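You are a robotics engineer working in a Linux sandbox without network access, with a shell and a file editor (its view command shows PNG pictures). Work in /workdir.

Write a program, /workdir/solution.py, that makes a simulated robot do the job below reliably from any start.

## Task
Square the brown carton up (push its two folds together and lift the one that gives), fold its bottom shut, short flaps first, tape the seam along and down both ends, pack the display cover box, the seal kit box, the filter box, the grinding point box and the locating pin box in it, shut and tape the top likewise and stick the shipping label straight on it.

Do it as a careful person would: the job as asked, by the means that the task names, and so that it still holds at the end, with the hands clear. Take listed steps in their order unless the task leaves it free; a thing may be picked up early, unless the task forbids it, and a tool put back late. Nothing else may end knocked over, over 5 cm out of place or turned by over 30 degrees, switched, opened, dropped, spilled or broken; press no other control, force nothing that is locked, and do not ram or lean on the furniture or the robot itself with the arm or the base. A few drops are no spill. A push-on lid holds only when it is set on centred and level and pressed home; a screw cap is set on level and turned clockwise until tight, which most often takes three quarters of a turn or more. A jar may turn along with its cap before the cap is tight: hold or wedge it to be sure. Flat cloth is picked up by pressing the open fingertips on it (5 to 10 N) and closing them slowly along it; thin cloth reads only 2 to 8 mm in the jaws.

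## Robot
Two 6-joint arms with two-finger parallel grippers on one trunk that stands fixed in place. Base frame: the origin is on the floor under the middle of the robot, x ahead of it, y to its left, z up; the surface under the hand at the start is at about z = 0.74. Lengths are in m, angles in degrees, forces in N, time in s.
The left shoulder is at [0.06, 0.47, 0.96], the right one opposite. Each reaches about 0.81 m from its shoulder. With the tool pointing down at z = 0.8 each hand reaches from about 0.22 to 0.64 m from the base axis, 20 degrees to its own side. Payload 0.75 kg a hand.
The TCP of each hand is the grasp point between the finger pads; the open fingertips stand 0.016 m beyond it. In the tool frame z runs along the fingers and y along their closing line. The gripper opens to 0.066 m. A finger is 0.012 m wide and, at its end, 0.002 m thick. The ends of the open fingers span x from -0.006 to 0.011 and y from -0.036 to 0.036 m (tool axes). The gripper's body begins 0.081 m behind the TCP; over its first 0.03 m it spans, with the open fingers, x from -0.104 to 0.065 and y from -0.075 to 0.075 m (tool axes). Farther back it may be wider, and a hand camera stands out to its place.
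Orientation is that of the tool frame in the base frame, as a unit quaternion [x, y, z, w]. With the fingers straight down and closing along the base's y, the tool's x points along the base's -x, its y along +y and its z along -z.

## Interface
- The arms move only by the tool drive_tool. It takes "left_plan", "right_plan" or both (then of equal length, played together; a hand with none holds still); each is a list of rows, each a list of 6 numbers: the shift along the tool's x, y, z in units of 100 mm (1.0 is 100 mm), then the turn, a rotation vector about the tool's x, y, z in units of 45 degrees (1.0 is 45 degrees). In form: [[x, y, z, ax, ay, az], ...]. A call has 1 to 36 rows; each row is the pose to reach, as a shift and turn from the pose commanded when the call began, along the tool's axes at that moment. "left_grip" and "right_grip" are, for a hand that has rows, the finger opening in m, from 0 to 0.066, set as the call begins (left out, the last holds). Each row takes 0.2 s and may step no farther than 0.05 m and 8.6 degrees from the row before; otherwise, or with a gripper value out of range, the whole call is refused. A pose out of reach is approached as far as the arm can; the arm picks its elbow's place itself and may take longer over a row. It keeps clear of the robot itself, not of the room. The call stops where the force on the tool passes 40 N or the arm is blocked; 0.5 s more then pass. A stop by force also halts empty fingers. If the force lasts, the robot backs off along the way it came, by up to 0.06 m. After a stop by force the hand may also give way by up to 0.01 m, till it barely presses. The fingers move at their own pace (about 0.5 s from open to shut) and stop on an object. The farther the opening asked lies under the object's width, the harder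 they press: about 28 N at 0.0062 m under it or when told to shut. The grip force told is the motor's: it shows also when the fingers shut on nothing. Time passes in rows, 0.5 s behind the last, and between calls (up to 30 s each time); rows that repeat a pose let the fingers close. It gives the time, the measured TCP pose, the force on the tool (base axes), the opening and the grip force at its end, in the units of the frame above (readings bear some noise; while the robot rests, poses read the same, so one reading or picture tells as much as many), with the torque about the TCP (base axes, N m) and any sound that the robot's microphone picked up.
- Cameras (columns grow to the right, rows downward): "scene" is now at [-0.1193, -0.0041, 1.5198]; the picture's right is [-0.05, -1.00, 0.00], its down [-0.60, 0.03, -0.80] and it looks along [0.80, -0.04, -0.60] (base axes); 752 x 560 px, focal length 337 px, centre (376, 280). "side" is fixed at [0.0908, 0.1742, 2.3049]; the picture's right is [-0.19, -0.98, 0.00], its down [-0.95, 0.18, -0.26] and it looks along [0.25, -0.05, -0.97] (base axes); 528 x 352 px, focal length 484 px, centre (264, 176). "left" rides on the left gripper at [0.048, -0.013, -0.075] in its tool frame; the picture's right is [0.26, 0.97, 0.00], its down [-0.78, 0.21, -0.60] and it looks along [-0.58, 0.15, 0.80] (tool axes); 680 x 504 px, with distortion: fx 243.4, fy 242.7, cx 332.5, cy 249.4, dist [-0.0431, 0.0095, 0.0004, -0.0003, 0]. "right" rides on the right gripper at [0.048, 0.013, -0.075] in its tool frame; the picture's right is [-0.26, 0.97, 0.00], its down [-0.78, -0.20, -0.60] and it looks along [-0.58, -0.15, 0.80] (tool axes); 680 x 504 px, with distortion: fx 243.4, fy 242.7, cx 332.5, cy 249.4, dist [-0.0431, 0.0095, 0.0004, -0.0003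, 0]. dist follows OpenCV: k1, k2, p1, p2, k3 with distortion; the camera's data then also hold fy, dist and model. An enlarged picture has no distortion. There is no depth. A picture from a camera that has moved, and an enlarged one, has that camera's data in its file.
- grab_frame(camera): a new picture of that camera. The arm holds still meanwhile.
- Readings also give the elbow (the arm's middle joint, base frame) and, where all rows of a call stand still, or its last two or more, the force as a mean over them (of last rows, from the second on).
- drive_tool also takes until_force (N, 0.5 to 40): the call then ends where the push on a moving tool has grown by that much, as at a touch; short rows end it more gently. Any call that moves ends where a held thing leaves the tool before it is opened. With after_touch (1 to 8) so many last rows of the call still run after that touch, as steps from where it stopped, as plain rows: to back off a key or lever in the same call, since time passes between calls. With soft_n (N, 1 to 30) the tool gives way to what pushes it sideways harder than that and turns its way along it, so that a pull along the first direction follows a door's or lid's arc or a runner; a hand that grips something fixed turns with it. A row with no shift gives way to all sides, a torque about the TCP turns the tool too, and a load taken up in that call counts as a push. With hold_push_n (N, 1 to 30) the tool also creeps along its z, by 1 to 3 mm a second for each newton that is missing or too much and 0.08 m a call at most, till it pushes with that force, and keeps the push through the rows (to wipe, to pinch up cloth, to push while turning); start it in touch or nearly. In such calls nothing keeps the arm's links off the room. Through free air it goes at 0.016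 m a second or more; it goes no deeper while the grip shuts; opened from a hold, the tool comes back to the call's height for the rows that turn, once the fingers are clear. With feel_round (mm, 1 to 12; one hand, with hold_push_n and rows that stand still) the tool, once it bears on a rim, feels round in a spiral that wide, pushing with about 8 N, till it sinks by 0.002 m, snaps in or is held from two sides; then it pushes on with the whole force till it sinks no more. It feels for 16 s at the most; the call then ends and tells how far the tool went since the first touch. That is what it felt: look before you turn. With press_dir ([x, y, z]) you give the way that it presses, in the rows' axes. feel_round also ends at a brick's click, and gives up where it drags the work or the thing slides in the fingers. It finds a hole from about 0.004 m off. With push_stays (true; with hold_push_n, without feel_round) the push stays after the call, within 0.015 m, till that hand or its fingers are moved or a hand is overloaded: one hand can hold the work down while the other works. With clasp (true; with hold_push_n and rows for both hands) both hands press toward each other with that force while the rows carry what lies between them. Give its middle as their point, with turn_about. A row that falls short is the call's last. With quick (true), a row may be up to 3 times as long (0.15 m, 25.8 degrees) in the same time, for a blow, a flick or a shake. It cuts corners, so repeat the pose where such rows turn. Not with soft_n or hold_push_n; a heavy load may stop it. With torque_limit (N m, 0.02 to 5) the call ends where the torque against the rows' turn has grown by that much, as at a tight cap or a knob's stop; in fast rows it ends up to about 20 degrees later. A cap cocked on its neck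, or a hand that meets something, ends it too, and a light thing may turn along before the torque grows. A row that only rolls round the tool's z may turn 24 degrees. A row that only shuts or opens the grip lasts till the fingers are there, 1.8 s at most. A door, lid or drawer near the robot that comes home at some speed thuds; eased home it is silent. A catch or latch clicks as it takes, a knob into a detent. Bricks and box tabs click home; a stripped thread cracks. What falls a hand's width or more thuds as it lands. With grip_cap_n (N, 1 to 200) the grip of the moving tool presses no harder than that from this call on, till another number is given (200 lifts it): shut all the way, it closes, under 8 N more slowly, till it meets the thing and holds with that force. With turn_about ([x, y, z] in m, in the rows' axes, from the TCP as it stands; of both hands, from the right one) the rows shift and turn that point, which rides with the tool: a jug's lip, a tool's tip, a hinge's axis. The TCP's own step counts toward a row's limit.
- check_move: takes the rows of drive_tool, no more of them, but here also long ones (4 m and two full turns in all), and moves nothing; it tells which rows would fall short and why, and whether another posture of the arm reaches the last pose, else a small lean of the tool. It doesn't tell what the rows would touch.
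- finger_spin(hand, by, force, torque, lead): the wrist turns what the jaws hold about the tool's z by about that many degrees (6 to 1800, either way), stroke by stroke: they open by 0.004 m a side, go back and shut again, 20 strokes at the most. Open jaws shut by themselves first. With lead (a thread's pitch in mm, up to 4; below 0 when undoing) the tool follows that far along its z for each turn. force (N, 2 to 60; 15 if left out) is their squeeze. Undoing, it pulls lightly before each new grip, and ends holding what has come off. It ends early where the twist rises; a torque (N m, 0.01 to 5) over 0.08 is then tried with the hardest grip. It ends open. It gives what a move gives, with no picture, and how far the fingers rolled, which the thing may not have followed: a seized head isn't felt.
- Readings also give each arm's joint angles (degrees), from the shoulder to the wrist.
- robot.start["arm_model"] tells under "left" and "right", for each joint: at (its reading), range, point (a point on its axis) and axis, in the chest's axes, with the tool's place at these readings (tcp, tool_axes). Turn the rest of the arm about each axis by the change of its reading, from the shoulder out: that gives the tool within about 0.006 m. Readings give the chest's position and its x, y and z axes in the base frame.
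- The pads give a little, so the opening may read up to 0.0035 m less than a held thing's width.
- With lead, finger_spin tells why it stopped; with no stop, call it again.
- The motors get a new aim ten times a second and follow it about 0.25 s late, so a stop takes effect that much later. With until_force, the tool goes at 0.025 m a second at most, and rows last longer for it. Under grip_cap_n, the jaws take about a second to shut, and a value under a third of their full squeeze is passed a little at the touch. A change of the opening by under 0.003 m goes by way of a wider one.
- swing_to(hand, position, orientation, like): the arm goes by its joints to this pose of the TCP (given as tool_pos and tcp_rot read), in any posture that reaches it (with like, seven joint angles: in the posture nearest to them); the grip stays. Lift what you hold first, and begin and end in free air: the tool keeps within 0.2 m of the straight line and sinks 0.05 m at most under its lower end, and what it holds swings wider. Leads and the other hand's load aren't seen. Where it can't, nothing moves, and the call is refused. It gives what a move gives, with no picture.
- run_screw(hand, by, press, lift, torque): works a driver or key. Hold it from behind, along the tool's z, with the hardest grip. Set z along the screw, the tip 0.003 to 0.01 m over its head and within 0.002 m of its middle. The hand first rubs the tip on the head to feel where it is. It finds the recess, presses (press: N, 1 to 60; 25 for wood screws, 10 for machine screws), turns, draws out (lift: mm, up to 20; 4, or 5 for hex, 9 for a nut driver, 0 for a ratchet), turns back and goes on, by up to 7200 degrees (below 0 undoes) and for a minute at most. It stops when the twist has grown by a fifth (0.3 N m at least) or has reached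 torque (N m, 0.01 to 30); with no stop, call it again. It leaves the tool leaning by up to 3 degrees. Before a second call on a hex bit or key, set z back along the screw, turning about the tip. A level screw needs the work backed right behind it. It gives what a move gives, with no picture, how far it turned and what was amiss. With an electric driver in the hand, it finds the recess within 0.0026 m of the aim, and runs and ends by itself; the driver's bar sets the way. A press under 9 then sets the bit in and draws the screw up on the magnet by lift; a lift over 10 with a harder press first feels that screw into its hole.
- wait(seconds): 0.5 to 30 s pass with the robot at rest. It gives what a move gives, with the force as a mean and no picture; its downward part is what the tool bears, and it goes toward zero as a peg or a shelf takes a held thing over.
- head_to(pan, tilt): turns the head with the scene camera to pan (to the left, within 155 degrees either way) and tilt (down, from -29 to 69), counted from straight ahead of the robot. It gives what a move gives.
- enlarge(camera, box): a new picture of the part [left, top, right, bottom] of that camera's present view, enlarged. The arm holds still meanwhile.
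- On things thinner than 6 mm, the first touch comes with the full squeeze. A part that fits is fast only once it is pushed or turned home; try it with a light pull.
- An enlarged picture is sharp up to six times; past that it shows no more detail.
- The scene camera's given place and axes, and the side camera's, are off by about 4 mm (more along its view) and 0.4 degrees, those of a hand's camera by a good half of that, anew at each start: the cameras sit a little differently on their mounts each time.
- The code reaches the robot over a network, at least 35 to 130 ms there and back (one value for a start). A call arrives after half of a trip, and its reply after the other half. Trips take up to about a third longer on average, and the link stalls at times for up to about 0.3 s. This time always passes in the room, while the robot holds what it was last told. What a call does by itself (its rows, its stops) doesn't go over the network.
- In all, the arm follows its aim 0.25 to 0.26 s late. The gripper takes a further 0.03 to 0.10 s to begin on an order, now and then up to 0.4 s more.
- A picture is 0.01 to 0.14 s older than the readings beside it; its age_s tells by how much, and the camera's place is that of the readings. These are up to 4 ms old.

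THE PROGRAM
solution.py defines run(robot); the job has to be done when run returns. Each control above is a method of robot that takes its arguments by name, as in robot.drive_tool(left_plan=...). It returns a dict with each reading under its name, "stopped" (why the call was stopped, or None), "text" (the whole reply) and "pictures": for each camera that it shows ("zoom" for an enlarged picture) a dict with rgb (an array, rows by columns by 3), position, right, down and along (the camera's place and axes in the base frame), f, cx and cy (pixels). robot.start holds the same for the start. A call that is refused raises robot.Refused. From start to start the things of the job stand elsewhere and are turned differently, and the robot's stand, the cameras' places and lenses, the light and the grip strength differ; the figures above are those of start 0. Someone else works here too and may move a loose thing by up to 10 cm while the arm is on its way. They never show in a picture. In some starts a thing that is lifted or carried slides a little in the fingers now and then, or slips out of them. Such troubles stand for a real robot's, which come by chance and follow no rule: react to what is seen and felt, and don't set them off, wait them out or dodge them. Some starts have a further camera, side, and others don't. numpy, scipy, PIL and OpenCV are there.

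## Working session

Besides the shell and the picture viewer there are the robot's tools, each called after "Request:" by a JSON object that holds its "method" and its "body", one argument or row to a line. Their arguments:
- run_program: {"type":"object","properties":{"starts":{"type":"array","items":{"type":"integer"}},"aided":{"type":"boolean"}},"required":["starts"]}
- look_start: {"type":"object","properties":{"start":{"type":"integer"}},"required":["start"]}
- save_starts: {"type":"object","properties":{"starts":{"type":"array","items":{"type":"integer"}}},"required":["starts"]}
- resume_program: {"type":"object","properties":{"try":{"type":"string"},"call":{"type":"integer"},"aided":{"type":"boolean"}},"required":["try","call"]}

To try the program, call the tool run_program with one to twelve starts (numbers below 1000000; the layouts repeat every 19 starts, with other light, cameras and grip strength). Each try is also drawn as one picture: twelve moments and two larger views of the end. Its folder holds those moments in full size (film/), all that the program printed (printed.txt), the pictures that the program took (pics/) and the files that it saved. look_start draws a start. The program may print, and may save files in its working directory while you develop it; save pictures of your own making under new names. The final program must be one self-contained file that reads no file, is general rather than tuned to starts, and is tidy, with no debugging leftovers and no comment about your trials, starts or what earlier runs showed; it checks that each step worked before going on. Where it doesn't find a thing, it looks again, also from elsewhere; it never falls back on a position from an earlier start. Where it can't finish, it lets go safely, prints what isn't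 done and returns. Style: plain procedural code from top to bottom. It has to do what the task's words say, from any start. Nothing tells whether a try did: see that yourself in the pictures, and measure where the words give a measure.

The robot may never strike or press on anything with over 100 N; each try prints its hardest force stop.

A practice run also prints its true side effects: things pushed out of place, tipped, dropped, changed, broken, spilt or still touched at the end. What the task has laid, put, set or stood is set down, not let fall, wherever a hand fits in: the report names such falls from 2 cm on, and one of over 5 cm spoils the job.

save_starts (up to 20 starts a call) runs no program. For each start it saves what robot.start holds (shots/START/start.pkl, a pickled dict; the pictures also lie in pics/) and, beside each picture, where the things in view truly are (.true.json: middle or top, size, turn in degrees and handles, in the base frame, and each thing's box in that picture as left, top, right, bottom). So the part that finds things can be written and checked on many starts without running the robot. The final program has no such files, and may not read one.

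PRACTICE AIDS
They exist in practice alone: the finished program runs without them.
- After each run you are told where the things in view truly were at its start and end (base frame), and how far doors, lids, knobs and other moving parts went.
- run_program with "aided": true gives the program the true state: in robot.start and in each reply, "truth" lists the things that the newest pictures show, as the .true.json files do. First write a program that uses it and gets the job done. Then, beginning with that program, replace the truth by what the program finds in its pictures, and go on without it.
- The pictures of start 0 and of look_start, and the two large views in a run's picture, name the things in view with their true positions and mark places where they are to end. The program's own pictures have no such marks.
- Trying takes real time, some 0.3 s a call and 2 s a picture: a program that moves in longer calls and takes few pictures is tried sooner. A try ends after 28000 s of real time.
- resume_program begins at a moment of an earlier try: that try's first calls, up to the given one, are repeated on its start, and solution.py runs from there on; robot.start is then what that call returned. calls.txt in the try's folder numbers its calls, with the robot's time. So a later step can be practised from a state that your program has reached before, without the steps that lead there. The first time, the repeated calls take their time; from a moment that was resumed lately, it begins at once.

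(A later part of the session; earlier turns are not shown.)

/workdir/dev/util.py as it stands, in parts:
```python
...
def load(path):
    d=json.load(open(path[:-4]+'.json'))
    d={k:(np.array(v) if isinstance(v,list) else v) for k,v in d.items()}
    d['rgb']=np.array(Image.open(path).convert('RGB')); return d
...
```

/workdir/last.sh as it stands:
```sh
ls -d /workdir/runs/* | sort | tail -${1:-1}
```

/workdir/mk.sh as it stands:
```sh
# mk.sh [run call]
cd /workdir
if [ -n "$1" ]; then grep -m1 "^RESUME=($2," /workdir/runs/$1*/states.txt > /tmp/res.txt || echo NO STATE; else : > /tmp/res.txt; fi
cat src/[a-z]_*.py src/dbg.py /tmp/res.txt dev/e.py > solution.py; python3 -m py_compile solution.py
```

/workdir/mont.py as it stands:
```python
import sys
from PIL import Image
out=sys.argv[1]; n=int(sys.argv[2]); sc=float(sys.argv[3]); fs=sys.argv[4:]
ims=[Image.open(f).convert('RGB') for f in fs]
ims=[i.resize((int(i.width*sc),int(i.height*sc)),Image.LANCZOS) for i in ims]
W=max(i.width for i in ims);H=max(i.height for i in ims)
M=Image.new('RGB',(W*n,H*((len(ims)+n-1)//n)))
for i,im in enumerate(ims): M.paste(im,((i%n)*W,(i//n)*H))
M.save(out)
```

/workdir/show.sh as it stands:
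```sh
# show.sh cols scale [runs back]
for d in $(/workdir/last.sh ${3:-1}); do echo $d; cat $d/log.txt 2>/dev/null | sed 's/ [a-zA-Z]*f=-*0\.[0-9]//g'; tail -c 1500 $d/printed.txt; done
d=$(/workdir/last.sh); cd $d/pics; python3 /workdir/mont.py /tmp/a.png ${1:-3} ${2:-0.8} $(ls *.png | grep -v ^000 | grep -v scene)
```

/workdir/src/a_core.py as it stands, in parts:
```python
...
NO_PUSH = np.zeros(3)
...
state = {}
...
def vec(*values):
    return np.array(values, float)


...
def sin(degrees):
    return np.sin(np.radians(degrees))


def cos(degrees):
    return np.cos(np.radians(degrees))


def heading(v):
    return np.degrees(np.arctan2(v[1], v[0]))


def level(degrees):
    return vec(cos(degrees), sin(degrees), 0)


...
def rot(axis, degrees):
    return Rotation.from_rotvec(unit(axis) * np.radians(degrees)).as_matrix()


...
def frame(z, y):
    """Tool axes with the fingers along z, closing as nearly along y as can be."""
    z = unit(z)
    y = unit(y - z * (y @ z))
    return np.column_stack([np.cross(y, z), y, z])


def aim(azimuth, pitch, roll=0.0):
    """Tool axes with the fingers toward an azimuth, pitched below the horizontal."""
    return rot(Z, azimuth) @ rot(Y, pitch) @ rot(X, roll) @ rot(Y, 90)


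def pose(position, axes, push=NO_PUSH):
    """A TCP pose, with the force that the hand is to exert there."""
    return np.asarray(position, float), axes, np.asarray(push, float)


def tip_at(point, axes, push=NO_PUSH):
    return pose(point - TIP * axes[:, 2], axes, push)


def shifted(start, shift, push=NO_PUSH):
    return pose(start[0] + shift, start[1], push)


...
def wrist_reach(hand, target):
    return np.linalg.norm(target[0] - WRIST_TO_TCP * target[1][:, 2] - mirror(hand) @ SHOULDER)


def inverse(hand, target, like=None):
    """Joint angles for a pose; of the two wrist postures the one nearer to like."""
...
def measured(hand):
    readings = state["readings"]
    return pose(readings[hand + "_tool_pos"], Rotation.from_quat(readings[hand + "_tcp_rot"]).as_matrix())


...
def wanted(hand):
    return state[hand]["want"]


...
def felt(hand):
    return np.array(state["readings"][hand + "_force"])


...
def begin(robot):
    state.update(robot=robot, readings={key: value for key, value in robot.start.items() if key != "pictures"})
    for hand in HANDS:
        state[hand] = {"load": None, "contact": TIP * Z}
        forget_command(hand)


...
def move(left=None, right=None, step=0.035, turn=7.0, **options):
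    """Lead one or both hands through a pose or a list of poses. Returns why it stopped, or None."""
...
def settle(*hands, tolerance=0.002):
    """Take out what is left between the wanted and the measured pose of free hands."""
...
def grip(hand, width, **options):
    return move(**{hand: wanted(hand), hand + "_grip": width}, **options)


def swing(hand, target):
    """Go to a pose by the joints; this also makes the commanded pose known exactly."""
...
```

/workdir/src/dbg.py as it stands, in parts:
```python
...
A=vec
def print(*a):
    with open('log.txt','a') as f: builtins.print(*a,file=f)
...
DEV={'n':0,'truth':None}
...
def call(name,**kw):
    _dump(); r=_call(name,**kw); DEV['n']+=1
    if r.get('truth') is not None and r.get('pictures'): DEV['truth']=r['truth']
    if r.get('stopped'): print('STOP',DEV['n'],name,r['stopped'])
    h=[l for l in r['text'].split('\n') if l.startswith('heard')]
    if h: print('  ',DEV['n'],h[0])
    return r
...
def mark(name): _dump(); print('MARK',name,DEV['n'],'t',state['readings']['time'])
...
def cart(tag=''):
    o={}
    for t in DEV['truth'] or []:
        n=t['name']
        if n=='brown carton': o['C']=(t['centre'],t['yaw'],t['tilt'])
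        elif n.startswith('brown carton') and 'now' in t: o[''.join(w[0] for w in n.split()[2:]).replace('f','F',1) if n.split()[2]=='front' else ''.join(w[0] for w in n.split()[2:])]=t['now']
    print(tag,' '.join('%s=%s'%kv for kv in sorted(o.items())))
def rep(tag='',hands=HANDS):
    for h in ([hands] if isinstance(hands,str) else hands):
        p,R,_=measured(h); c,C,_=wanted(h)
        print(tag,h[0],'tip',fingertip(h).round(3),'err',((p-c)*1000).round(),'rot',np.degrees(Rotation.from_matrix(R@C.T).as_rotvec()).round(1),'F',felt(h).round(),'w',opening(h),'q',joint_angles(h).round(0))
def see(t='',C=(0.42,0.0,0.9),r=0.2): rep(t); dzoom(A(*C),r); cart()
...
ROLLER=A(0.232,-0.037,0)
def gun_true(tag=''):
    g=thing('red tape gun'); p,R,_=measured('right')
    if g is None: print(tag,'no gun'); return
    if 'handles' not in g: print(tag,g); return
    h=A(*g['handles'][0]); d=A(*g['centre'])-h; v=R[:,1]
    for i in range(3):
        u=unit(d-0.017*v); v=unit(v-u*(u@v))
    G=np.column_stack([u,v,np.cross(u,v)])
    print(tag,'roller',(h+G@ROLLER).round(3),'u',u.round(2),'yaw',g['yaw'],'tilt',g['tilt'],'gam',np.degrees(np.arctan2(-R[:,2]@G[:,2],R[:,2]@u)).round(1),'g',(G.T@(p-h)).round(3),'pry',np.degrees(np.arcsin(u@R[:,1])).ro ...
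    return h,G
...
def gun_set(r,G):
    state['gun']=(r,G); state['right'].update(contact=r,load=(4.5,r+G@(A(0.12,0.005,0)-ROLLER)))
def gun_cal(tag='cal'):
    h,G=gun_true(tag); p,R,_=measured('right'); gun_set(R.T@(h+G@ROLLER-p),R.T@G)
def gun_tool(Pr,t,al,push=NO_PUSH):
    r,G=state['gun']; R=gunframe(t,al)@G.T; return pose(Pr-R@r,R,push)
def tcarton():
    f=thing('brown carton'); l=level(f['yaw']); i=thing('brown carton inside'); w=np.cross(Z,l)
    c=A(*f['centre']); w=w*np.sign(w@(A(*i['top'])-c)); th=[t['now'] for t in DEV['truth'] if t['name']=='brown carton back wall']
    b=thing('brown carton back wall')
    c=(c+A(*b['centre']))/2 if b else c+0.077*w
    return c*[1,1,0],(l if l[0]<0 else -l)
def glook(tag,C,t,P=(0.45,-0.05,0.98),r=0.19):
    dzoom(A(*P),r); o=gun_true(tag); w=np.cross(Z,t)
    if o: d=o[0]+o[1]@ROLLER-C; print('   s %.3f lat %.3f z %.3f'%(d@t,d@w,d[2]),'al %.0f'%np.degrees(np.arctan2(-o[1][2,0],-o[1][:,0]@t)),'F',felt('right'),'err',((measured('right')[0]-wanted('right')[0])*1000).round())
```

View /tmp/a.png

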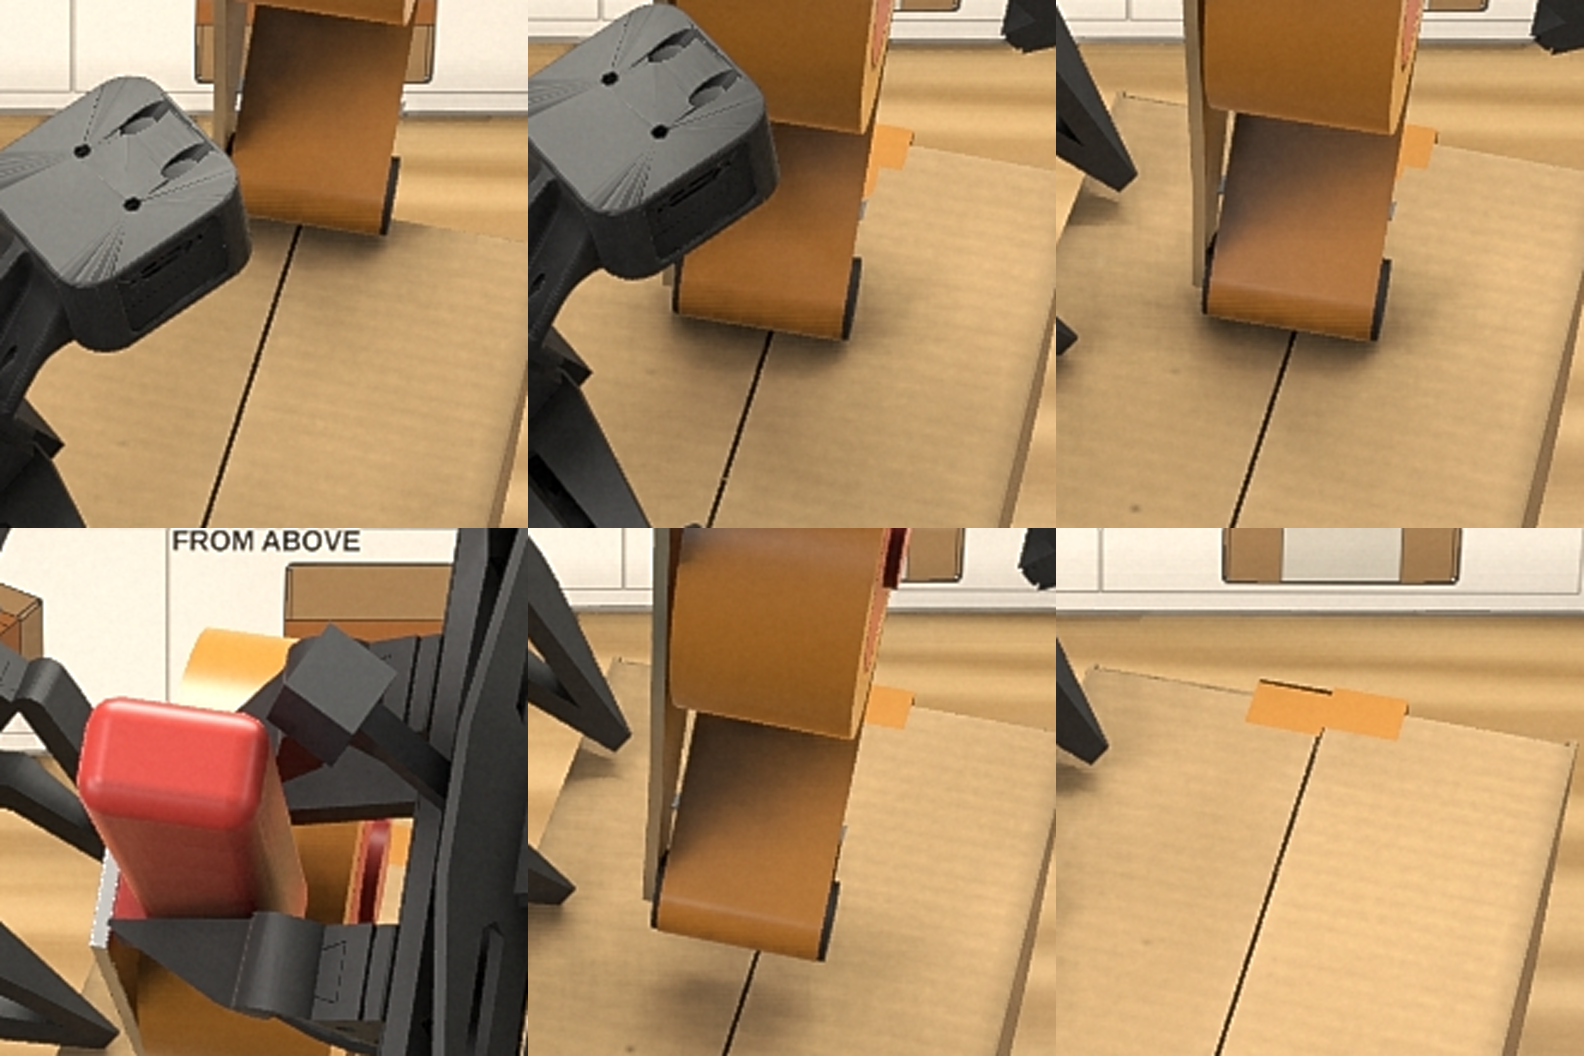

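```bash
cd /workdir && python3 - <<'E'
import json,glob
exec(open('/workdir/src/a_core.py').read())
for s in range(19):
    T={}
    for f in glob.glob(f'shots/{s}/pics/*.true.json'):
        for t in json.load(open(f))['things']: T.setdefault(t['name'],{}).update(t)
    g=T.get('red tape gun'); c=T.get('brown carton'); lb=T.get('shipping label')
    o=''
    if g:
        u=level(g['yaw']); H=vec(*g['centre'])-0.0934*u-0.017*np.cross(Z,u); P=H+0.045*u
        q=inverse('right',pose(P,frame(-Z,-np.cross(Z,u)))); o='gun %s yaw %d q7 %.0f reach %.2f'%(P[:2].round(2),g['yaw'],q[5],wrist_reach('right',pose(P,frame(-Z,Y))))
    print(s,'carton',c and (c['centre'][:2],c['yaw']),'label',lb and (lb['centre'][:2],lb['yaw']),o)
E
cat > dev/e.py <<'E'
def run(robot):
    begin(robot); C,t=state['C']
    at=lambda s,z,al,F=NO_PUSH:gun_tool(C+s*t+z*Z,t,al,F)
    move(right=at(-0.09,0.010,70,-12*Z),step=0.008); glook('press',C,t,(0.48,-0.06,0.93),0.08)
    for s in (-0.07,-0.05,-0.03,-0.01):
        move(right=at(s,0.010,70,-12*Z),step=0.008); glook(s,C,t,(0.48,-0.06,0.93),0.08)
    move(right=at(-0.01,0.06,70),step=0.008); glook('up',C,t,(0.48,-0.06,0.93),0.08)
    move(right=gun_tool(C-0.01*t+0.06*Z-0.05*Y,t,70),step=0.008); glook('up',C,t,(0.48,-0.06,0.93),0.08)
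E
./mk.sh 035 106
```

```text
0 carton ([0.477, 0.098], -82.0) label ([0.674, 0.413], -101.0) gun [ 0.55 -0.33] yaw 3 q7 -167 reach 0.51
1 carton None label ([0.673, 0.417], -80.0) 
2 carton ([0.465, 0.125], -90.0) label ([0.6, 0.37], -90.0) 
3 carton ([0.462, 0.083], -81.0) label ([0.709, 0.371], -80.0) 
4 carton ([0.43, 0.108], -76.0) label ([0.695, 0.338], -82.0) gun [ 0.52 -0.28] yaw 4 q7 -161 reach 0.50
5 carton ([0.395, 0.077], -82.0) label ([0.682, 0.29], -117.0) 
6 carton ([0.465, 0.125], -90.0) label ([0.6, 0.37], -90.0) 
7 carton ([0.371, 0.109], -76.0) label ([0.614, 0.334], -80.0) 
8 carton ([0.326, 0.074], -93.0) label ([0.521, 0.345], -65.0) 
9 carton ([0.365, 0.125], -90.0) label ([0.5, 0.37], -90.0) 
10 carton ([0.452, 0.093], -97.0) label ([0.603, 0.327], -106.0) 
11 carton ([0.39, 0.129], -109.0) label ([0.5, 0.37], -90.0) 
12 carton ([0.465, 0.125], -90.0) label ([0.6, 0.37], -90.0) 
13 carton ([0.465, 0.125], -90.0) label ([0.6, 0.37], -90.0) 
14 carton ([0.465, 0.125], -90.0) label ([0.6, 0.37], -90.0) 
15 carton ([0.446, 0.079], -81.0) label ([0.609, 0.33], -70.0) 
16 carton ([0.358, 0.083], -92.0) label ([0.611, 0.327], -80.0) 
17 carton ([0.437, 0.112], -87.0) label ([0.683, 0.262], -69.0) 
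18 carton ([0.459, 0.122], -94.0) label ([0.715, 0.374], -121.0) 
```

Request:
{"method": "resume_program", "body": {
  "try": "035_start2",
  "call": 106,
  "aided": true
}}

```text
start 2: the program ran to its end; ended at 148 s after 14 calls; force stops 0; side effects: pk carton front bottom is still touched; pk gun is still touched; picture: runs/036_start2/film.png
truly, at the start (base frame, m): brown carton middle [0.465, 0.125, 0.742], turned -90.0 degrees; display cover box middle [0.344, 0.31, 0.752], turned -98.0 degrees; brown carton inside top [0.42, 0.125, 0.818], turned -90.0 degrees; seal kit box middle [0.67, 0.221, 0.752], turned -18.0 degrees; filter box middle [0.489, 0.428, 0.758], turned -147.0 degrees; grinding point box middle [0.357, 0.568, 0.751], turned 152.0 degrees; locating pin box middle [0.484, -0.443, 0.754], turned -180.0 degrees; shipping label middle [0.6, 0.37, 0.815], turned -90.0 degrees; brown carton back bottom flap middle [0.376, -0.025, 0.751], turned to 0.0 degrees (shut 90.0, open 0.0); brown carton back wall middle [0.465, -0.025, 0.751], turned to 178.0 degrees (shut 90.0, open 0.0); brown carton front bottom flap middle [0.376, 0.125, 0.742], turned to 0.0 degrees (shut 90.0, open 0.0); brown carton left bottom flap middle [0.38, 0.16, 0.748], turned to 0.0 degrees (shut 90.0, open 0.0); brown carton left wall middle [0.465, 0.16, 0.748], turned to 2.0 degrees (shut 90.0, open 0.0); brown carton back top flap middle [0.554, -0.025, 0.751], turned to 0.0 degrees (shut 90.0, open 0.0); label feeder middle [0.626, 0.37, 0.777], turned -90.0 degrees; brown carton front top flap middle [0.554, 0.125, 0.742], turned to 0.0 degrees (shut 90.0, open 0.0)
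truly, at the end (base frame, m): brown carton middle [0.38, -0.113, 0.866], turned -15.0 degrees; display cover box middle [0.344, 0.31, 0.752], turned -98.0 degrees; brown carton inside top [0.399, -0.039, 0.911], turned -15.0 degrees; seal kit box middle [0.67, 0.221, 0.752], turned -18.0 degrees; filter box middle [0.489, 0.428, 0.758], turned -147.0 degrees; grinding point box middle [0.357, 0.568, 0.751], turned 152.0 degrees; locating pin box middle [0.484, -0.443, 0.754], turned -180.0 degrees; shipping label middle [0.6, 0.37, 0.815], turned -90.0 degrees; brown carton left bottom flap middle [0.326, -0.019, 0.913], turned to 90.1 degrees (shut 90.0, open 0.0); brown carton left wall middle [0.289, -0.01, 0.866], turned to 91.4 degrees (shut 90.0, open 0.0); red tape gun middle [0.41, -0.089, 1.137], turned -9.0 degrees; brown carton back bottom flap middle [0.405, -0.001, 0.917], turned to 90.3 degrees (shut 90.0, open 0.0); brown carton front bottom flap middle [0.389, -0.076, 0.917], turned to 90.3 degrees (shut 90.0, open 0.0); brown carton back wall middle [0.415, 0.036, 0.867], turned to 88.6 degrees (shut 90.0, open 0.0); brown carton right bottom flap middle [0.468, -0.058, 0.913], turned to 90.4 degrees (shut 90.0, open 0.0); brown carton left top flap middle [0.289, -0.01, 0.781], turned to -0.0 degrees (shut 90.0, open 0.0)
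truly, parts that move: brown carton back bottom flap turns from 90 (shut) to 0 (open) degrees: 0 at the start, 0 to 90.3 on the way, 90.3 at the end; brown carton back wall turns from 90 (shut) to 0 (open) degrees: 178 at the start, 88.6 to 178 on the way, 88.6 at the end; brown carton front bottom flap turns from 90 (shut) to 0 (open) degrees: 0 at the start, 0 to 90.3 on the way, 90.3 at the end; brown carton left bottom flap turns from 90 (shut) to 0 (open) degrees: 0 at the start, 0 to 90.1 on the way, 90.1 at the end; brown carton left wall turns from 90 (shut) to 0 (open) degrees: 2 at the start, 2 to 91.4 on the way, 91.4 at the end; brown carton back top flap turns from 90 (shut) to 0 (open) degrees: 0 at the start, 0 to 0 on the way, 0 at the end; brown carton front top flap turns from 90 (shut) to 0 (open) degrees: 0 at the start, 0 to 1.1 on the way, 1.1 at the end; brown carton right bottom flap turns from 90 (shut) to 0 (open) degrees: 90.4 at the start, 90.4 to 90.4 on the way, 90.4 at the end
```

```bash
cd /workdir && ./show.sh 4 0.6
```

```text
/workdir/runs/036_start2
   107 heard: rip
press roller [ 0.49  -0.058  0.931] u [ 0.37 -0.07 -0.93] yaw -12.0 tilt 90 gam 53.2 g [ 0.037  0.006 -0.001] pry 7.2 w 0.0218
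   s -0.095 lat -0.004 z 0.012 al 68 F [ 0.5 -0.1  8.4] err [-0. -1. -3.]
   109 heard: rip
-0.07 roller [ 0.473 -0.056  0.931] u [ 0.37 -0.07 -0.93] yaw -12.0 tilt 90 gam 52.7 g [ 0.037  0.006 -0.001] pry 7.2 w 0.0218
   s -0.078 lat -0.002 z 0.012 al 68 F [6.7 3.  4.2] err [ 2. -4. -4.]
   111 heard: rip
-0.05 roller [ 0.453 -0.049  0.931] u [ 0.37 -0.06 -0.93] yaw -12.0 tilt 90 gam 52.2 g [ 0.037  0.006 -0.001] pry 7.0 w 0.0218
   s -0.057 lat -0.004 z 0.012 al 68 F [5.4 3.7 5.1] err [ 1. -3. -4.]
   113 heard: rip
-0.03 roller [ 0.434 -0.046  0.931] u [ 0.37 -0.07 -0.93] yaw -12.0 tilt 90 gam 52.8 g [ 0.038  0.005 -0.001] pry 7.1 w 0.0218
   s -0.038 lat -0.001 z 0.012 al 68 F [5.5 3.7 4.7] err [ 1. -4. -5.]
   115 heard: rip
-0.01 roller [ 0.415 -0.04   0.931] u [ 0.37 -0.07 -0.93] yaw -12.0 tilt 90 gam 52.7 g [ 0.038  0.006 -0.001] pry 7.4 w 0.0218
   s -0.018 lat -0.002 z 0.012 al 68 F [5.2 3.1 4.4] err [ 2. -3. -5.]
   117 heard: rip
up roller [ 0.413 -0.034  0.991] u [ 0.37 -0.05 -0.93] yaw -9.0 tilt 91 gam 52.7 g [ 0.038  0.004 -0.002] pry 6.7 w 0.0216
   s -0.014 lat -0.007 z 0.072 al 68 F [ 1.  -0.3 -7.9] err [-2. -1.  4.]
up roller [ 0.413 -0.081  0.989] u [ 0.37 -0.04 -0.93] yaw -9.0 tilt 91 gam 52.3 g [ 0.038  0.004 -0.002] pry 6.6 w 0.0216
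   s -0.026 lat 0.038 z 0.070 al 68 F [ 5.4  6.6 -0.8] err [-1.  0.  3.]
```

View /tmp/a.png

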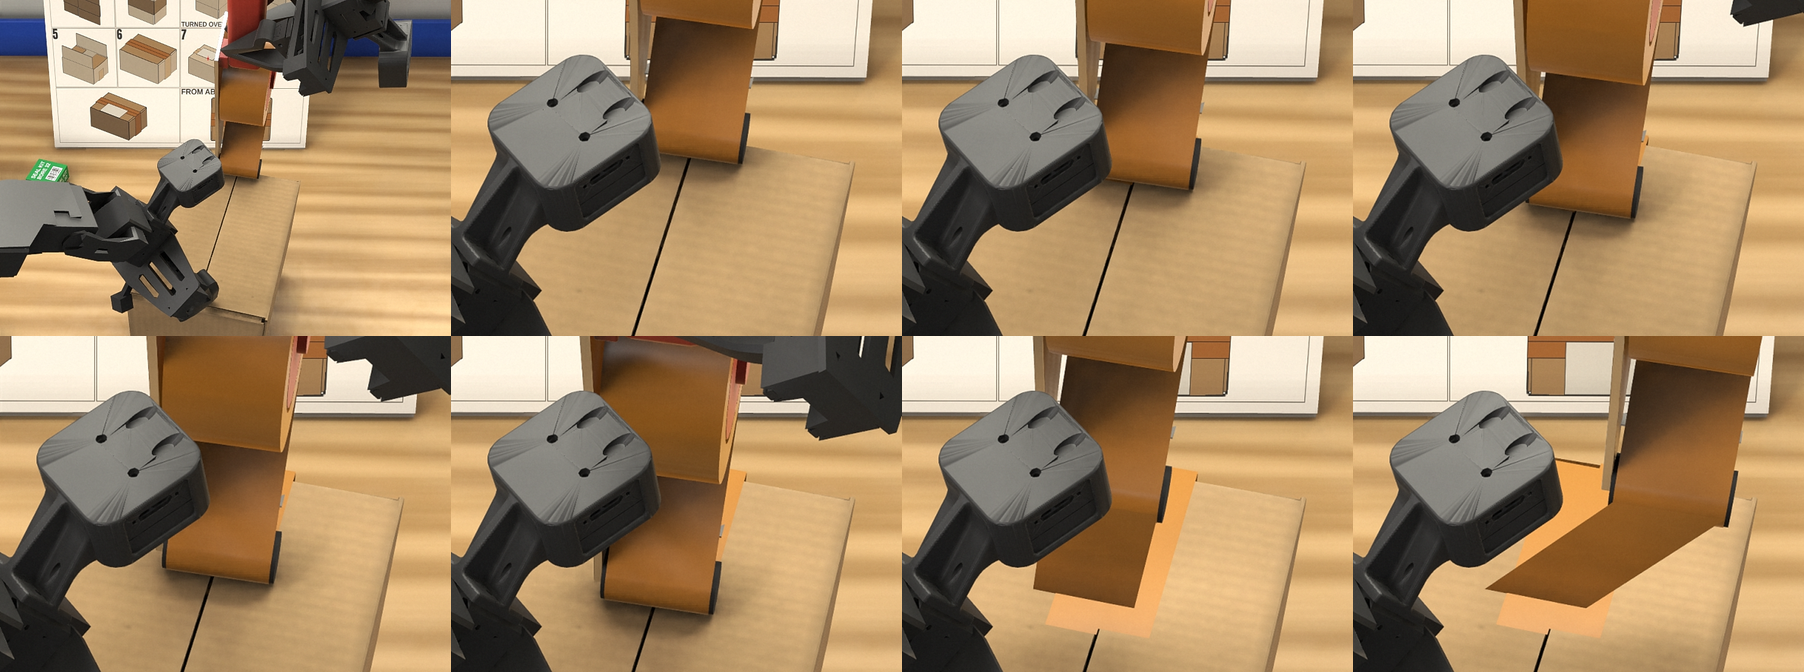

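```bash
cd /workdir && python3 - <<'E'
s=open('src/dbg.py').read()
s=s.replace("v=R[:,1]\n","v=-R[:,1]\n").replace("np.arcsin(u@R[:,1])","np.arcsin(-u@R[:,1])")
s=s.replace("    h=[l for l","    if 'out of reach' in r['text'] or 'stopped in row' in r['text']: print('  SHORT',DEV['n'],[l for l in r['text'].split('\\n') if 'out of reach' in l or 'stopped in row' in l])\n    h=[l for l")
open('src/dbg.py','w').write(s)
E
cat > dev/e.py <<'E'
def run(robot):
    begin(robot)
    u=level(10); v=np.cross(Z,u); Hh=A(0.4,-0.309,0.769)
    R=frame(-Z,-v); P=Hh+u*0.045+A(0,0,-0.005)
    swing('right',pose(P+Z*0.09,R)); rep('sw','right')
    move(right=pose(P,R),right_grip=0.05); settle('right')
    grip('right',0)
    G0=R.T@rot(v,35)@np.column_stack([u,v,Z]); gun_set(G0@(ROLLER-A(0.036,0,-0.005)),G0)
    N=P+u*0.197
    move(right=[pose(N+rot(v,a)@(P-N)*(1+a/1500),R) for a in range(0,36,5)]+[pose(P+0.22*Z,R),pose(P+0.27*Z,rot(Z,-100)@R)],step=0.025); rep('up','right')
    see('',(0.45,-0.15,0.95),0.3); C,t=tcarton(); C=C+0.919*Z; state['C']=(C,t); gun_cal()
    at=lambda s,z,al,F=NO_PUSH:gun_tool(C+s*t+z*Z,t,al,F)
    T=at(-0.15,-0.05,90)
    move(right=[shifted(T,-0.13*Y),T],step=0.025); glook('pre',C,t); gun_cal()
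    move(right=at(-0.145,-0.05,90)); settle('right'); mark('pre')
    move(right=[at(-0.126,-0.05,90),at(-0.122,-0.05,90,9*t)],step=0.01); glook('touch',C,t); mark('touch')
    move(right=at(-0.122,-0.005,90,9*t),step=0.008); glook('up',C,t)
    move(right=[at(-0.113-0.011*cos(a),0.009*sin(a),90-a/4.5,(9*cos(a)*t-12*sin(a)*Z)) for a in (0,22,45,68,90)]+[at(-0.09,0.008,70,-12*Z)],step=0.008)
    move(right=at(-0.02,0.008,70,-12*Z),step=0.008); glook('mid',C,t); mark('mid')
    w=np.cross(Z,t); RL=aim(heading(w),35); PL=C-0.058*w-0.02*t
    state['left']['want']=measured('left')
    move(left=[shifted(measured('left'),0.05*Z),tip_at(PL+0.04*Z,RL),tip_at(PL,RL),tip_at(PL,RL,-14*Z)],step=0.02); mark('aside')
    move(right=[at(0.05,0.008,55,-12*Z),at(0.105,0.008,38,-12*Z)],step=0.008); glook('end',C,t,(0.33,-0.03,0.95)); rep('','right'); mark('end')
    move(right=[at(0.113+0.011*sin(a),0.009*cos(a),38,-(9*sin(a)*t+12*cos(a)*Z)) for a in (0,22,45,68,90)]+[at(0.122,-0.05,38,-9*t)],step=0.008); glook('down',C,t,(0.33,-0.03,0.95)); cart(); rep('','right'); mark('down')
    for al in (50,60,70):
        move(right=at(0.122,-0.05,al,-6*t),step=0.01); glook('cut',C,t,(0.33,-0.03,0.95))
    move(right=at(0.17,-0.05,70),step=0.01); move(right=shifted(wanted('right'),0.1*Z-0.15*Y)); glook('off',C,t,(0.33,-0.03,0.9)); cart()
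E
./mk.sh 030 90
```

```text
(no output)
```

Request:
{"method": "resume_program", "body": {
  "try": "030_start2",
  "call": 90,
  "aided": true
}}

```text
start 2: the program ran to its end; ended at 166 s after 30 calls; force stops 0; side effects: pk carton back bottom is still touched; pk gun is still touched; picture: runs/037_start2/film.png
truly, at the start (base frame, m): brown carton middle [0.465, 0.125, 0.742], turned -90.0 degrees; display cover box middle [0.344, 0.31, 0.752], turned -98.0 degrees; brown carton inside top [0.42, 0.125, 0.818], turned -90.0 degrees; seal kit box middle [0.67, 0.221, 0.752], turned -18.0 degrees; filter box middle [0.489, 0.428, 0.758], turned -147.0 degrees; grinding point box middle [0.357, 0.568, 0.751], turned 152.0 degrees; locating pin box middle [0.484, -0.443, 0.754], turned -180.0 degrees; shipping label middle [0.6, 0.37, 0.815], turned -90.0 degrees; brown carton back bottom flap middle [0.376, -0.025, 0.751], turned to 0.0 degrees (shut 90.0, open 0.0); brown carton back wall middle [0.465, -0.025, 0.751], turned to 178.0 degrees (shut 90.0, open 0.0); brown carton front bottom flap middle [0.376, 0.125, 0.742], turned to 0.0 degrees (shut 90.0, open 0.0); brown carton left bottom flap middle [0.38, 0.16, 0.748], turned to 0.0 degrees (shut 90.0, open 0.0); brown carton left wall middle [0.465, 0.16, 0.748], turned to 2.0 degrees (shut 90.0, open 0.0); brown carton back top flap middle [0.554, -0.025, 0.751], turned to 0.0 degrees (shut 90.0, open 0.0); label feeder middle [0.626, 0.37, 0.777], turned -90.0 degrees; brown carton front top flap middle [0.554, 0.125, 0.742], turned to 0.0 degrees (shut 90.0, open 0.0)
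truly, at the end (base frame, m): brown carton middle [0.38, -0.112, 0.866], turned -15.0 degrees; display cover box middle [0.344, 0.31, 0.752], turned -98.0 degrees; brown carton inside top [0.4, -0.038, 0.911], turned -15.0 degrees; seal kit box middle [0.67, 0.221, 0.752], turned -18.0 degrees; filter box middle [0.489, 0.428, 0.758], turned -147.0 degrees; grinding point box middle [0.357, 0.568, 0.751], turned 152.0 degrees; locating pin box middle [0.484, -0.443, 0.754], turned -180.0 degrees; shipping label middle [0.6, 0.37, 0.815], turned -90.0 degrees; brown carton back bottom flap middle [0.406, 0.001, 0.917], turned to 89.6 degrees (shut 90.0, open 0.0); brown carton back wall middle [0.415, 0.038, 0.866], turned to 88.6 degrees (shut 90.0, open 0.0); red tape gun middle [0.248, -0.145, 1.139], turned -16.0 degrees; brown carton right bottom flap middle [0.469, -0.057, 0.913], turned to 90.4 degrees (shut 90.0, open 0.0); brown carton front bottom flap middle [0.39, -0.075, 0.917], turned to 90.2 degrees (shut 90.0, open 0.0); brown carton left bottom flap middle [0.327, -0.017, 0.913], turned to 89.9 degrees (shut 90.0, open 0.0); brown carton right wall middle [0.506, -0.065, 0.866], turned to 91.4 degrees (shut 90.0, open 0.0); brown carton back top flap middle [0.415, 0.038, 0.778], turned to -0.4 degrees (shut 90.0, open 0.0)
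truly, parts that move: brown carton back bottom flap turns from 90 (shut) to 0 (open) degrees: 0 at the start, 0 to 89.6 on the way, 89.6 at the end; brown carton back wall turns from 90 (shut) to 0 (open) degrees: 178 at the start, 88.6 to 178 on the way, 88.6 at the end; brown carton front bottom flap turns from 90 (shut) to 0 (open) degrees: 0 at the start, 0 to 90.3 on the way, 90.2 at the end; brown carton left bottom flap turns from 90 (shut) to 0 (open) degrees: 0 at the start, 0 to 90.1 on the way, 89.9 at the end; brown carton left wall turns from 90 (shut) to 0 (open) degrees: 2 at the start, 2 to 91.4 on the way, 91.4 at the end; brown carton back top flap turns from 90 (shut) to 0 (open) degrees: 0 at the start, -0.4 to 0 on the way, -0.4 at the end; brown carton front top flap turns from 90 (shut) to 0 (open) degrees: 0 at the start, 0 to 1.1 on the way, 1.1 at the end; brown carton right bottom flap turns from 90 (shut) to 0 (open) degrees: 90.4 at the start, 90.4 to 90.4 on the way, 90.4 at the end
```

```bash
cd /workdir && ./show.sh 4 0.6
```

```text
/workdir/runs/037_start2
sw r tip [ 0.445 -0.301  0.837] err [ 0.  0. -1.] rot [-0.   0.2 -0.2] F [-6. -2.  0.] w 0.0 q [  24.   22.  101.    0.   57. -166.]
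up r tip [ 0.444 -0.301  1.017] err [ 0. -0. -1.] rot [-0.2  0.2  0.2] F [ 0. -0. -8.] w 0.0216 q [ 24.  12.  80.  -0.  89. -66.]
 l tip [ 0.328 -0.014  0.923] err [-0. -1.  0.] rot [0. 0. 0.] F [-0.  3. 12.] w 0.0655 q [ 63.  19.  98. -12.  27.  17.]
 r tip [ 0.444 -0.301  1.017] err [ 0. -0. -1.] rot [-0.2  0.2  0.2] F [ 0. -0. -8.] w 0.0216 q [ 24.  12.  80.  -0.  89. -66.]
 C=([0.38, -0.113, 0.866], -15.0, 90) Fbf=90.3 bbf=88.3 bw=88.6 lbf=90.1 lw=91.4 rbf=90.4
cal roller [ 0.427 -0.49   1.043] u [ 0.1  -1.    0.01] yaw -85.0 tilt 1 gam 90.5 g [ 0.045 -0.001 -0.007] pry 5.4 w 0.0216
pre roller [0.558 0.069 0.903] u [ 0.16  0.68 -0.72] yaw 77.0 tilt 134 gam 46.0 g [ 0.027  0.012 -0.012] pry 2.6 w 0.0218
   s -0.127 lat -0.145 z -0.016 al 92 F [-9.2 -3.2 -3.7] err [-3.  3. -0.]
cal roller [0.558 0.069 0.903] u [ 0.16  0.68 -0.72] yaw 77.0 tilt 134 gam 46.0 g [ 0.027  0.012 -0.012] pry 2.6 w 0.0218
MARK pre 99 t 134.8
   100 heard: rip
touch roller [ 0.521 -0.055  0.873] u [ 0.04 -0.01 -1.  ] yaw -38.0 tilt 89 gam 46.2 g [ 0.032  0.004 -0.009] pry 7.4 w 0.0218
   s -0.124 lat -0.016 z -0.046 al 88 F [19.3  6.6 -0.8] err [-11.  16.  -0.]
MARK touch 101 t 136.2
   102 heard: rip
up roller [ 0.516 -0.061  0.913] u [ 0.07 -0.01 -1.  ] yaw -17.0 tilt 90 gam 46.0 g [ 0.033  0.003 -0.009] pry 8.3 w 0.0221
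   s -0.120 lat -0.008 z -0.006 al 86 F [10.4  2.3 -4.6] err [-23.  10.  -4.]
   104 heard: rip
   105 heard: rip
mid roller [ 0.44  -0.04   0.933] u [ 0.39 -0.08 -0.92] yaw -14.0 tilt 88 gam 43.5 g [ 0.038  0.002 -0.009] pry 7.1 w 0.0218
   s -0.041 lat -0.009 z 0.014 al 66 F [6.6 5.9 3.3] err [  3.   1. -10.]
MARK mid 106 t 144.4
MARK aside 107 t 148.5
   108 heard: rip, snap
end roller [0.29  0.009 0.93 ] u [ 0.77 -0.14 -0.62] yaw -11.0 tilt 89 gam 40.5 g [ 0.048 -0.001 -0.007] pry 6.1 w 0.0218
   s 0.116 lat -0.017 z 0.011 al 38 F [ 0.9 -5.8 -3.4] err [ -3.   1. -20.]
 r tip [0.18  0.044 1.064] err [ -3.   1. -20.] rot [-0.1  3.8 -1.6] F [ 1. -6. -3.] w 0.0218 q [ 94.  10.  95. -63.  53.  30.]
MARK end 109 t 155.2
   110 heard: rip
down roller [0.329 0.004 0.93 ] u [ 0.86 -0.17 -0.48] yaw -12.0 tilt 89 gam 40.7 g [ 0.049 -0.002 -0.006] pry 6.2 w 0.0218
   s 0.076 lat -0.023 z 0.011 al 29 F [-1.   0.   4.4] err [34. -4. 14.]
 C=([0.38, -0.112, 0.866], -15.0, 90) Fbf=90.2 bbf=89.5 bw=88.6 lbf=89.9 lw=91.4 rbf=90.4 rw=91.4
 r tip [0.202 0.043 1.042] err [34. -4. 14.] rot [-2.  -5.2 -1.9] F [-1.  0.  4.] w 0.0218 q [ 93.  12.  99. -76.  53.  36.]
MARK down 111 t 158.5
cut roller [0.333 0.006 0.932] u [ 0.76 -0.11 -0.64] yaw -10.0 tilt 90 gam 41.2 g [ 0.047 -0.    -0.006] pry 7.7 w 0.0218
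   s 0.074 lat -0.025 z 0.013 al 40 F [-0.5  0.9 -1. ] err [24. -4. 20.]
cut roller [0.337 0.003 0.932] u [ 0.65 -0.08 -0.76] yaw -9.0 tilt 90 gam 42.9 g [ 0.045  0.001 -0.007] pry 7.9 w 0.0218
   s 0.069 lat -0.024 z 0.013 al 50 F [-1.   1.8  2.6] err [20. -5. 28.]
   116 heard: rip
cut roller [0.343 0.001 0.932] u [ 0.52 -0.04 -0.86] yaw -8.0 tilt 91 gam 44.4 g [ 0.041  0.002 -0.008] pry 8.0 w 0.0218
   s 0.063 lat -0.023 z 0.013 al 59 F [-2.3 -0.4  7.1] err [19. -5. 37.]
   118 heard: rip
   119 heard: snap
off roller [ 0.251 -0.145  0.991] u [ 0.37 -0.1  -0.92] yaw -16.0 tilt 88 gam 46.5 g [ 0.039 -0.001 -0.01 ] pry 5.5 w 0.0216
   s 0.113 lat 0.141 z 0.072 al 67 F [ 0.4  4.9 -1.6] err [1. 0. 4.]
 C=([0.38, -0.112, 0.866], -15.0, 90) Fbf=90.2 bbf=89.6 bw=88.6 lbf=89.9 rbf=90.4 rw=91.4
```

View /tmp/a.png

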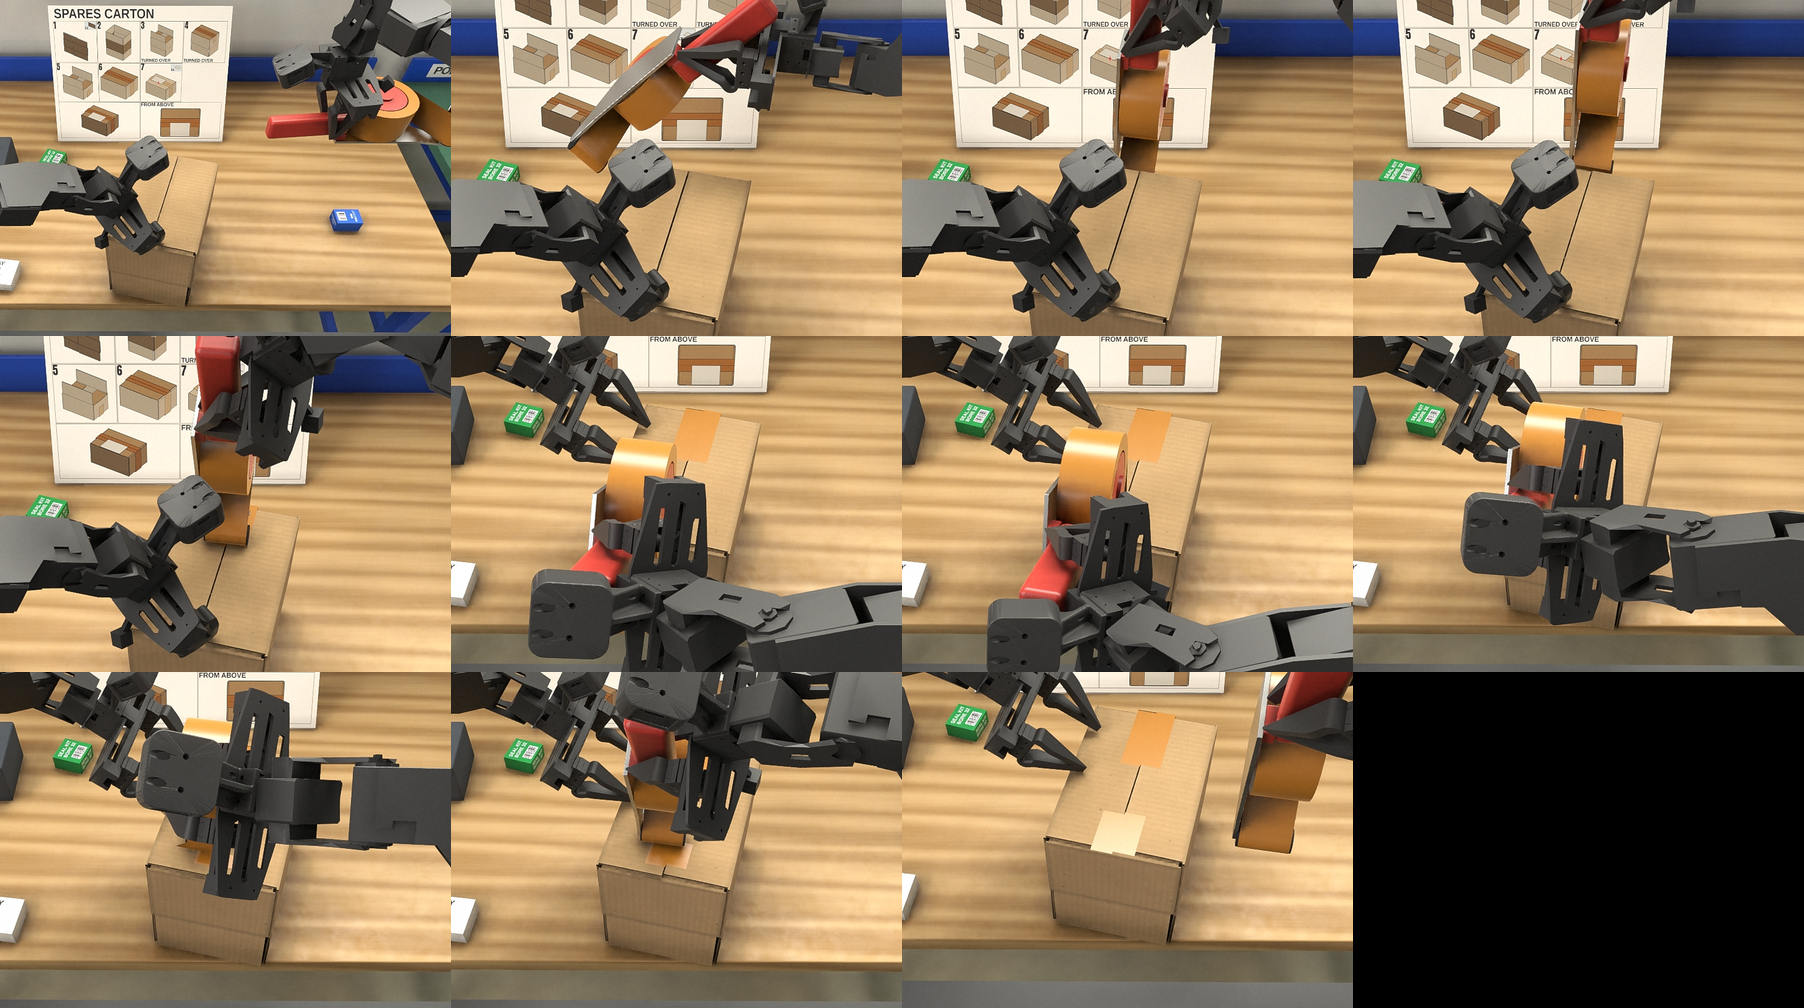

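```bash
cd /workdir && cat >> src/dbg.py <<'E'
def roller_read():
    p,R,_=measured('right'); return p+R@state['gun'][0]
E
cat > dev/e.py <<'E'
def run(robot):
    begin(robot); C,t=state['C']
    at=lambda s,z,al,F=NO_PUSH:gun_tool(C+s*t+z*Z,t,al,F)
    z=(roller_read()-C)[2]; print('z',z)
    move(right=[at(-0.025,z,70),at(-0.025,z+0.03,70),at(0.0,z+0.03,70),at(0.0,z,70)],step=0.008); glook('gap',C,t,(0.4,-0.04,0.95),0.15)
    for s,F in ((0.0,10),(0.0,10),(0.02,10),(0.035,7),(0.05,7),(0.065,5),(0.08,5),(0.09,3),(0.1,3)):
        move(right=at(s,z,70,-F*Z),step=0.008); e=(roller_read()-C)[2]-z; z+=e; print(s,F,'e %.4f z %.4f'%(e,z),felt('right'))
        if s in(0.02,0.05,0.08,0.1): glook('',C,t,(0.36,-0.03,0.95),0.15)
    move(right=at(0.1,z+0.04,70)); move(right=shifted(wanted('right'),-0.15*Y)); glook('off',C,t,(0.38,-0.03,0.9),0.15)
E
./mk.sh 037 107
```

```text
(no output)
```

Request:
{"method": "resume_program", "body": {
  "try": "037_start2",
  "call": 107,
  "aided": true
}}

```text
start 2: the program ran to its end; ended at 163 s after 18 calls; force stops 0; side effects: pk carton back bottom is still touched; pk gun is still touched; picture: runs/038_start2/film.png
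truly, at the start (base frame, m): brown carton middle [0.465, 0.125, 0.742], turned -90.0 degrees; display cover box middle [0.344, 0.31, 0.752], turned -98.0 degrees; brown carton inside top [0.42, 0.125, 0.818], turned -90.0 degrees; seal kit box middle [0.67, 0.221, 0.752], turned -18.0 degrees; filter box middle [0.489, 0.428, 0.758], turned -147.0 degrees; grinding point box middle [0.357, 0.568, 0.751], turned 152.0 degrees; locating pin box middle [0.484, -0.443, 0.754], turned -180.0 degrees; shipping label middle [0.6, 0.37, 0.815], turned -90.0 degrees; brown carton back bottom flap middle [0.376, -0.025, 0.751], turned to 0.0 degrees (shut 90.0, open 0.0); brown carton back wall middle [0.465, -0.025, 0.751], turned to 178.0 degrees (shut 90.0, open 0.0); brown carton front bottom flap middle [0.376, 0.125, 0.742], turned to 0.0 degrees (shut 90.0, open 0.0); brown carton left bottom flap middle [0.38, 0.16, 0.748], turned to 0.0 degrees (shut 90.0, open 0.0); brown carton left wall middle [0.465, 0.16, 0.748], turned to 2.0 degrees (shut 90.0, open 0.0); brown carton back top flap middle [0.554, -0.025, 0.751], turned to 0.0 degrees (shut 90.0, open 0.0); label feeder middle [0.626, 0.37, 0.777], turned -90.0 degrees; brown carton front top flap middle [0.554, 0.125, 0.742], turned to 0.0 degrees (shut 90.0, open 0.0)
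truly, at the end (base frame, m): brown carton middle [0.38, -0.112, 0.866], turned -15.0 degrees; display cover box middle [0.344, 0.31, 0.752], turned -98.0 degrees; brown carton inside top [0.4, -0.038, 0.911], turned -15.0 degrees; seal kit box middle [0.67, 0.221, 0.752], turned -18.0 degrees; filter box middle [0.489, 0.428, 0.758], turned -147.0 degrees; grinding point box middle [0.357, 0.568, 0.751], turned 152.0 degrees; locating pin box middle [0.484, -0.443, 0.754], turned -180.0 degrees; shipping label middle [0.6, 0.37, 0.815], turned -90.0 degrees; brown carton back bottom flap middle [0.406, 0.001, 0.917], turned to 89.7 degrees (shut 90.0, open 0.0); brown carton back wall middle [0.415, 0.038, 0.866], turned to 88.6 degrees (shut 90.0, open 0.0); red tape gun middle [0.317, -0.161, 1.124], turned -9.0 degrees; brown carton right bottom flap middle [0.469, -0.057, 0.913], turned to 90.4 degrees (shut 90.0, open 0.0); brown carton front bottom flap middle [0.39, -0.075, 0.917], turned to 90.2 degrees (shut 90.0, open 0.0); brown carton left bottom flap middle [0.327, -0.017, 0.913], turned to 89.9 degrees (shut 90.0, open 0.0); brown carton right wall middle [0.506, -0.065, 0.866], turned to 91.4 degrees (shut 90.0, open 0.0); brown carton back top flap middle [0.415, 0.038, 0.778], turned to -0.4 degrees (shut 90.0, open 0.0)
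truly, parts that move: brown carton back bottom flap turns from 90 (shut) to 0 (open) degrees: 0 at the start, 0 to 89.7 on the way, 89.7 at the end; brown carton back wall turns from 90 (shut) to 0 (open) degrees: 178 at the start, 88.6 to 178 on the way, 88.6 at the end; brown carton front bottom flap turns from 90 (shut) to 0 (open) degrees: 0 at the start, 0 to 90.3 on the way, 90.2 at the end; brown carton left bottom flap turns from 90 (shut) to 0 (open) degrees: 0 at the start, 0 to 90.1 on the way, 89.9 at the end; brown carton left wall turns from 90 (shut) to 0 (open) degrees: 2 at the start, 2 to 91.4 on the way, 91.4 at the end; brown carton back top flap turns from 90 (shut) to 0 (open) degrees: 0 at the start, -0.4 to 0 on the way, -0.4 at the end; brown carton front top flap turns from 90 (shut) to 0 (open) degrees: 0 at the start, 0 to 1.1 on the way, 1 at the end; brown carton right bottom flap turns from 90 (shut) to 0 (open) degrees: 90.4 at the start, 90.4 to 90.4 on the way, 90.4 at the end
```

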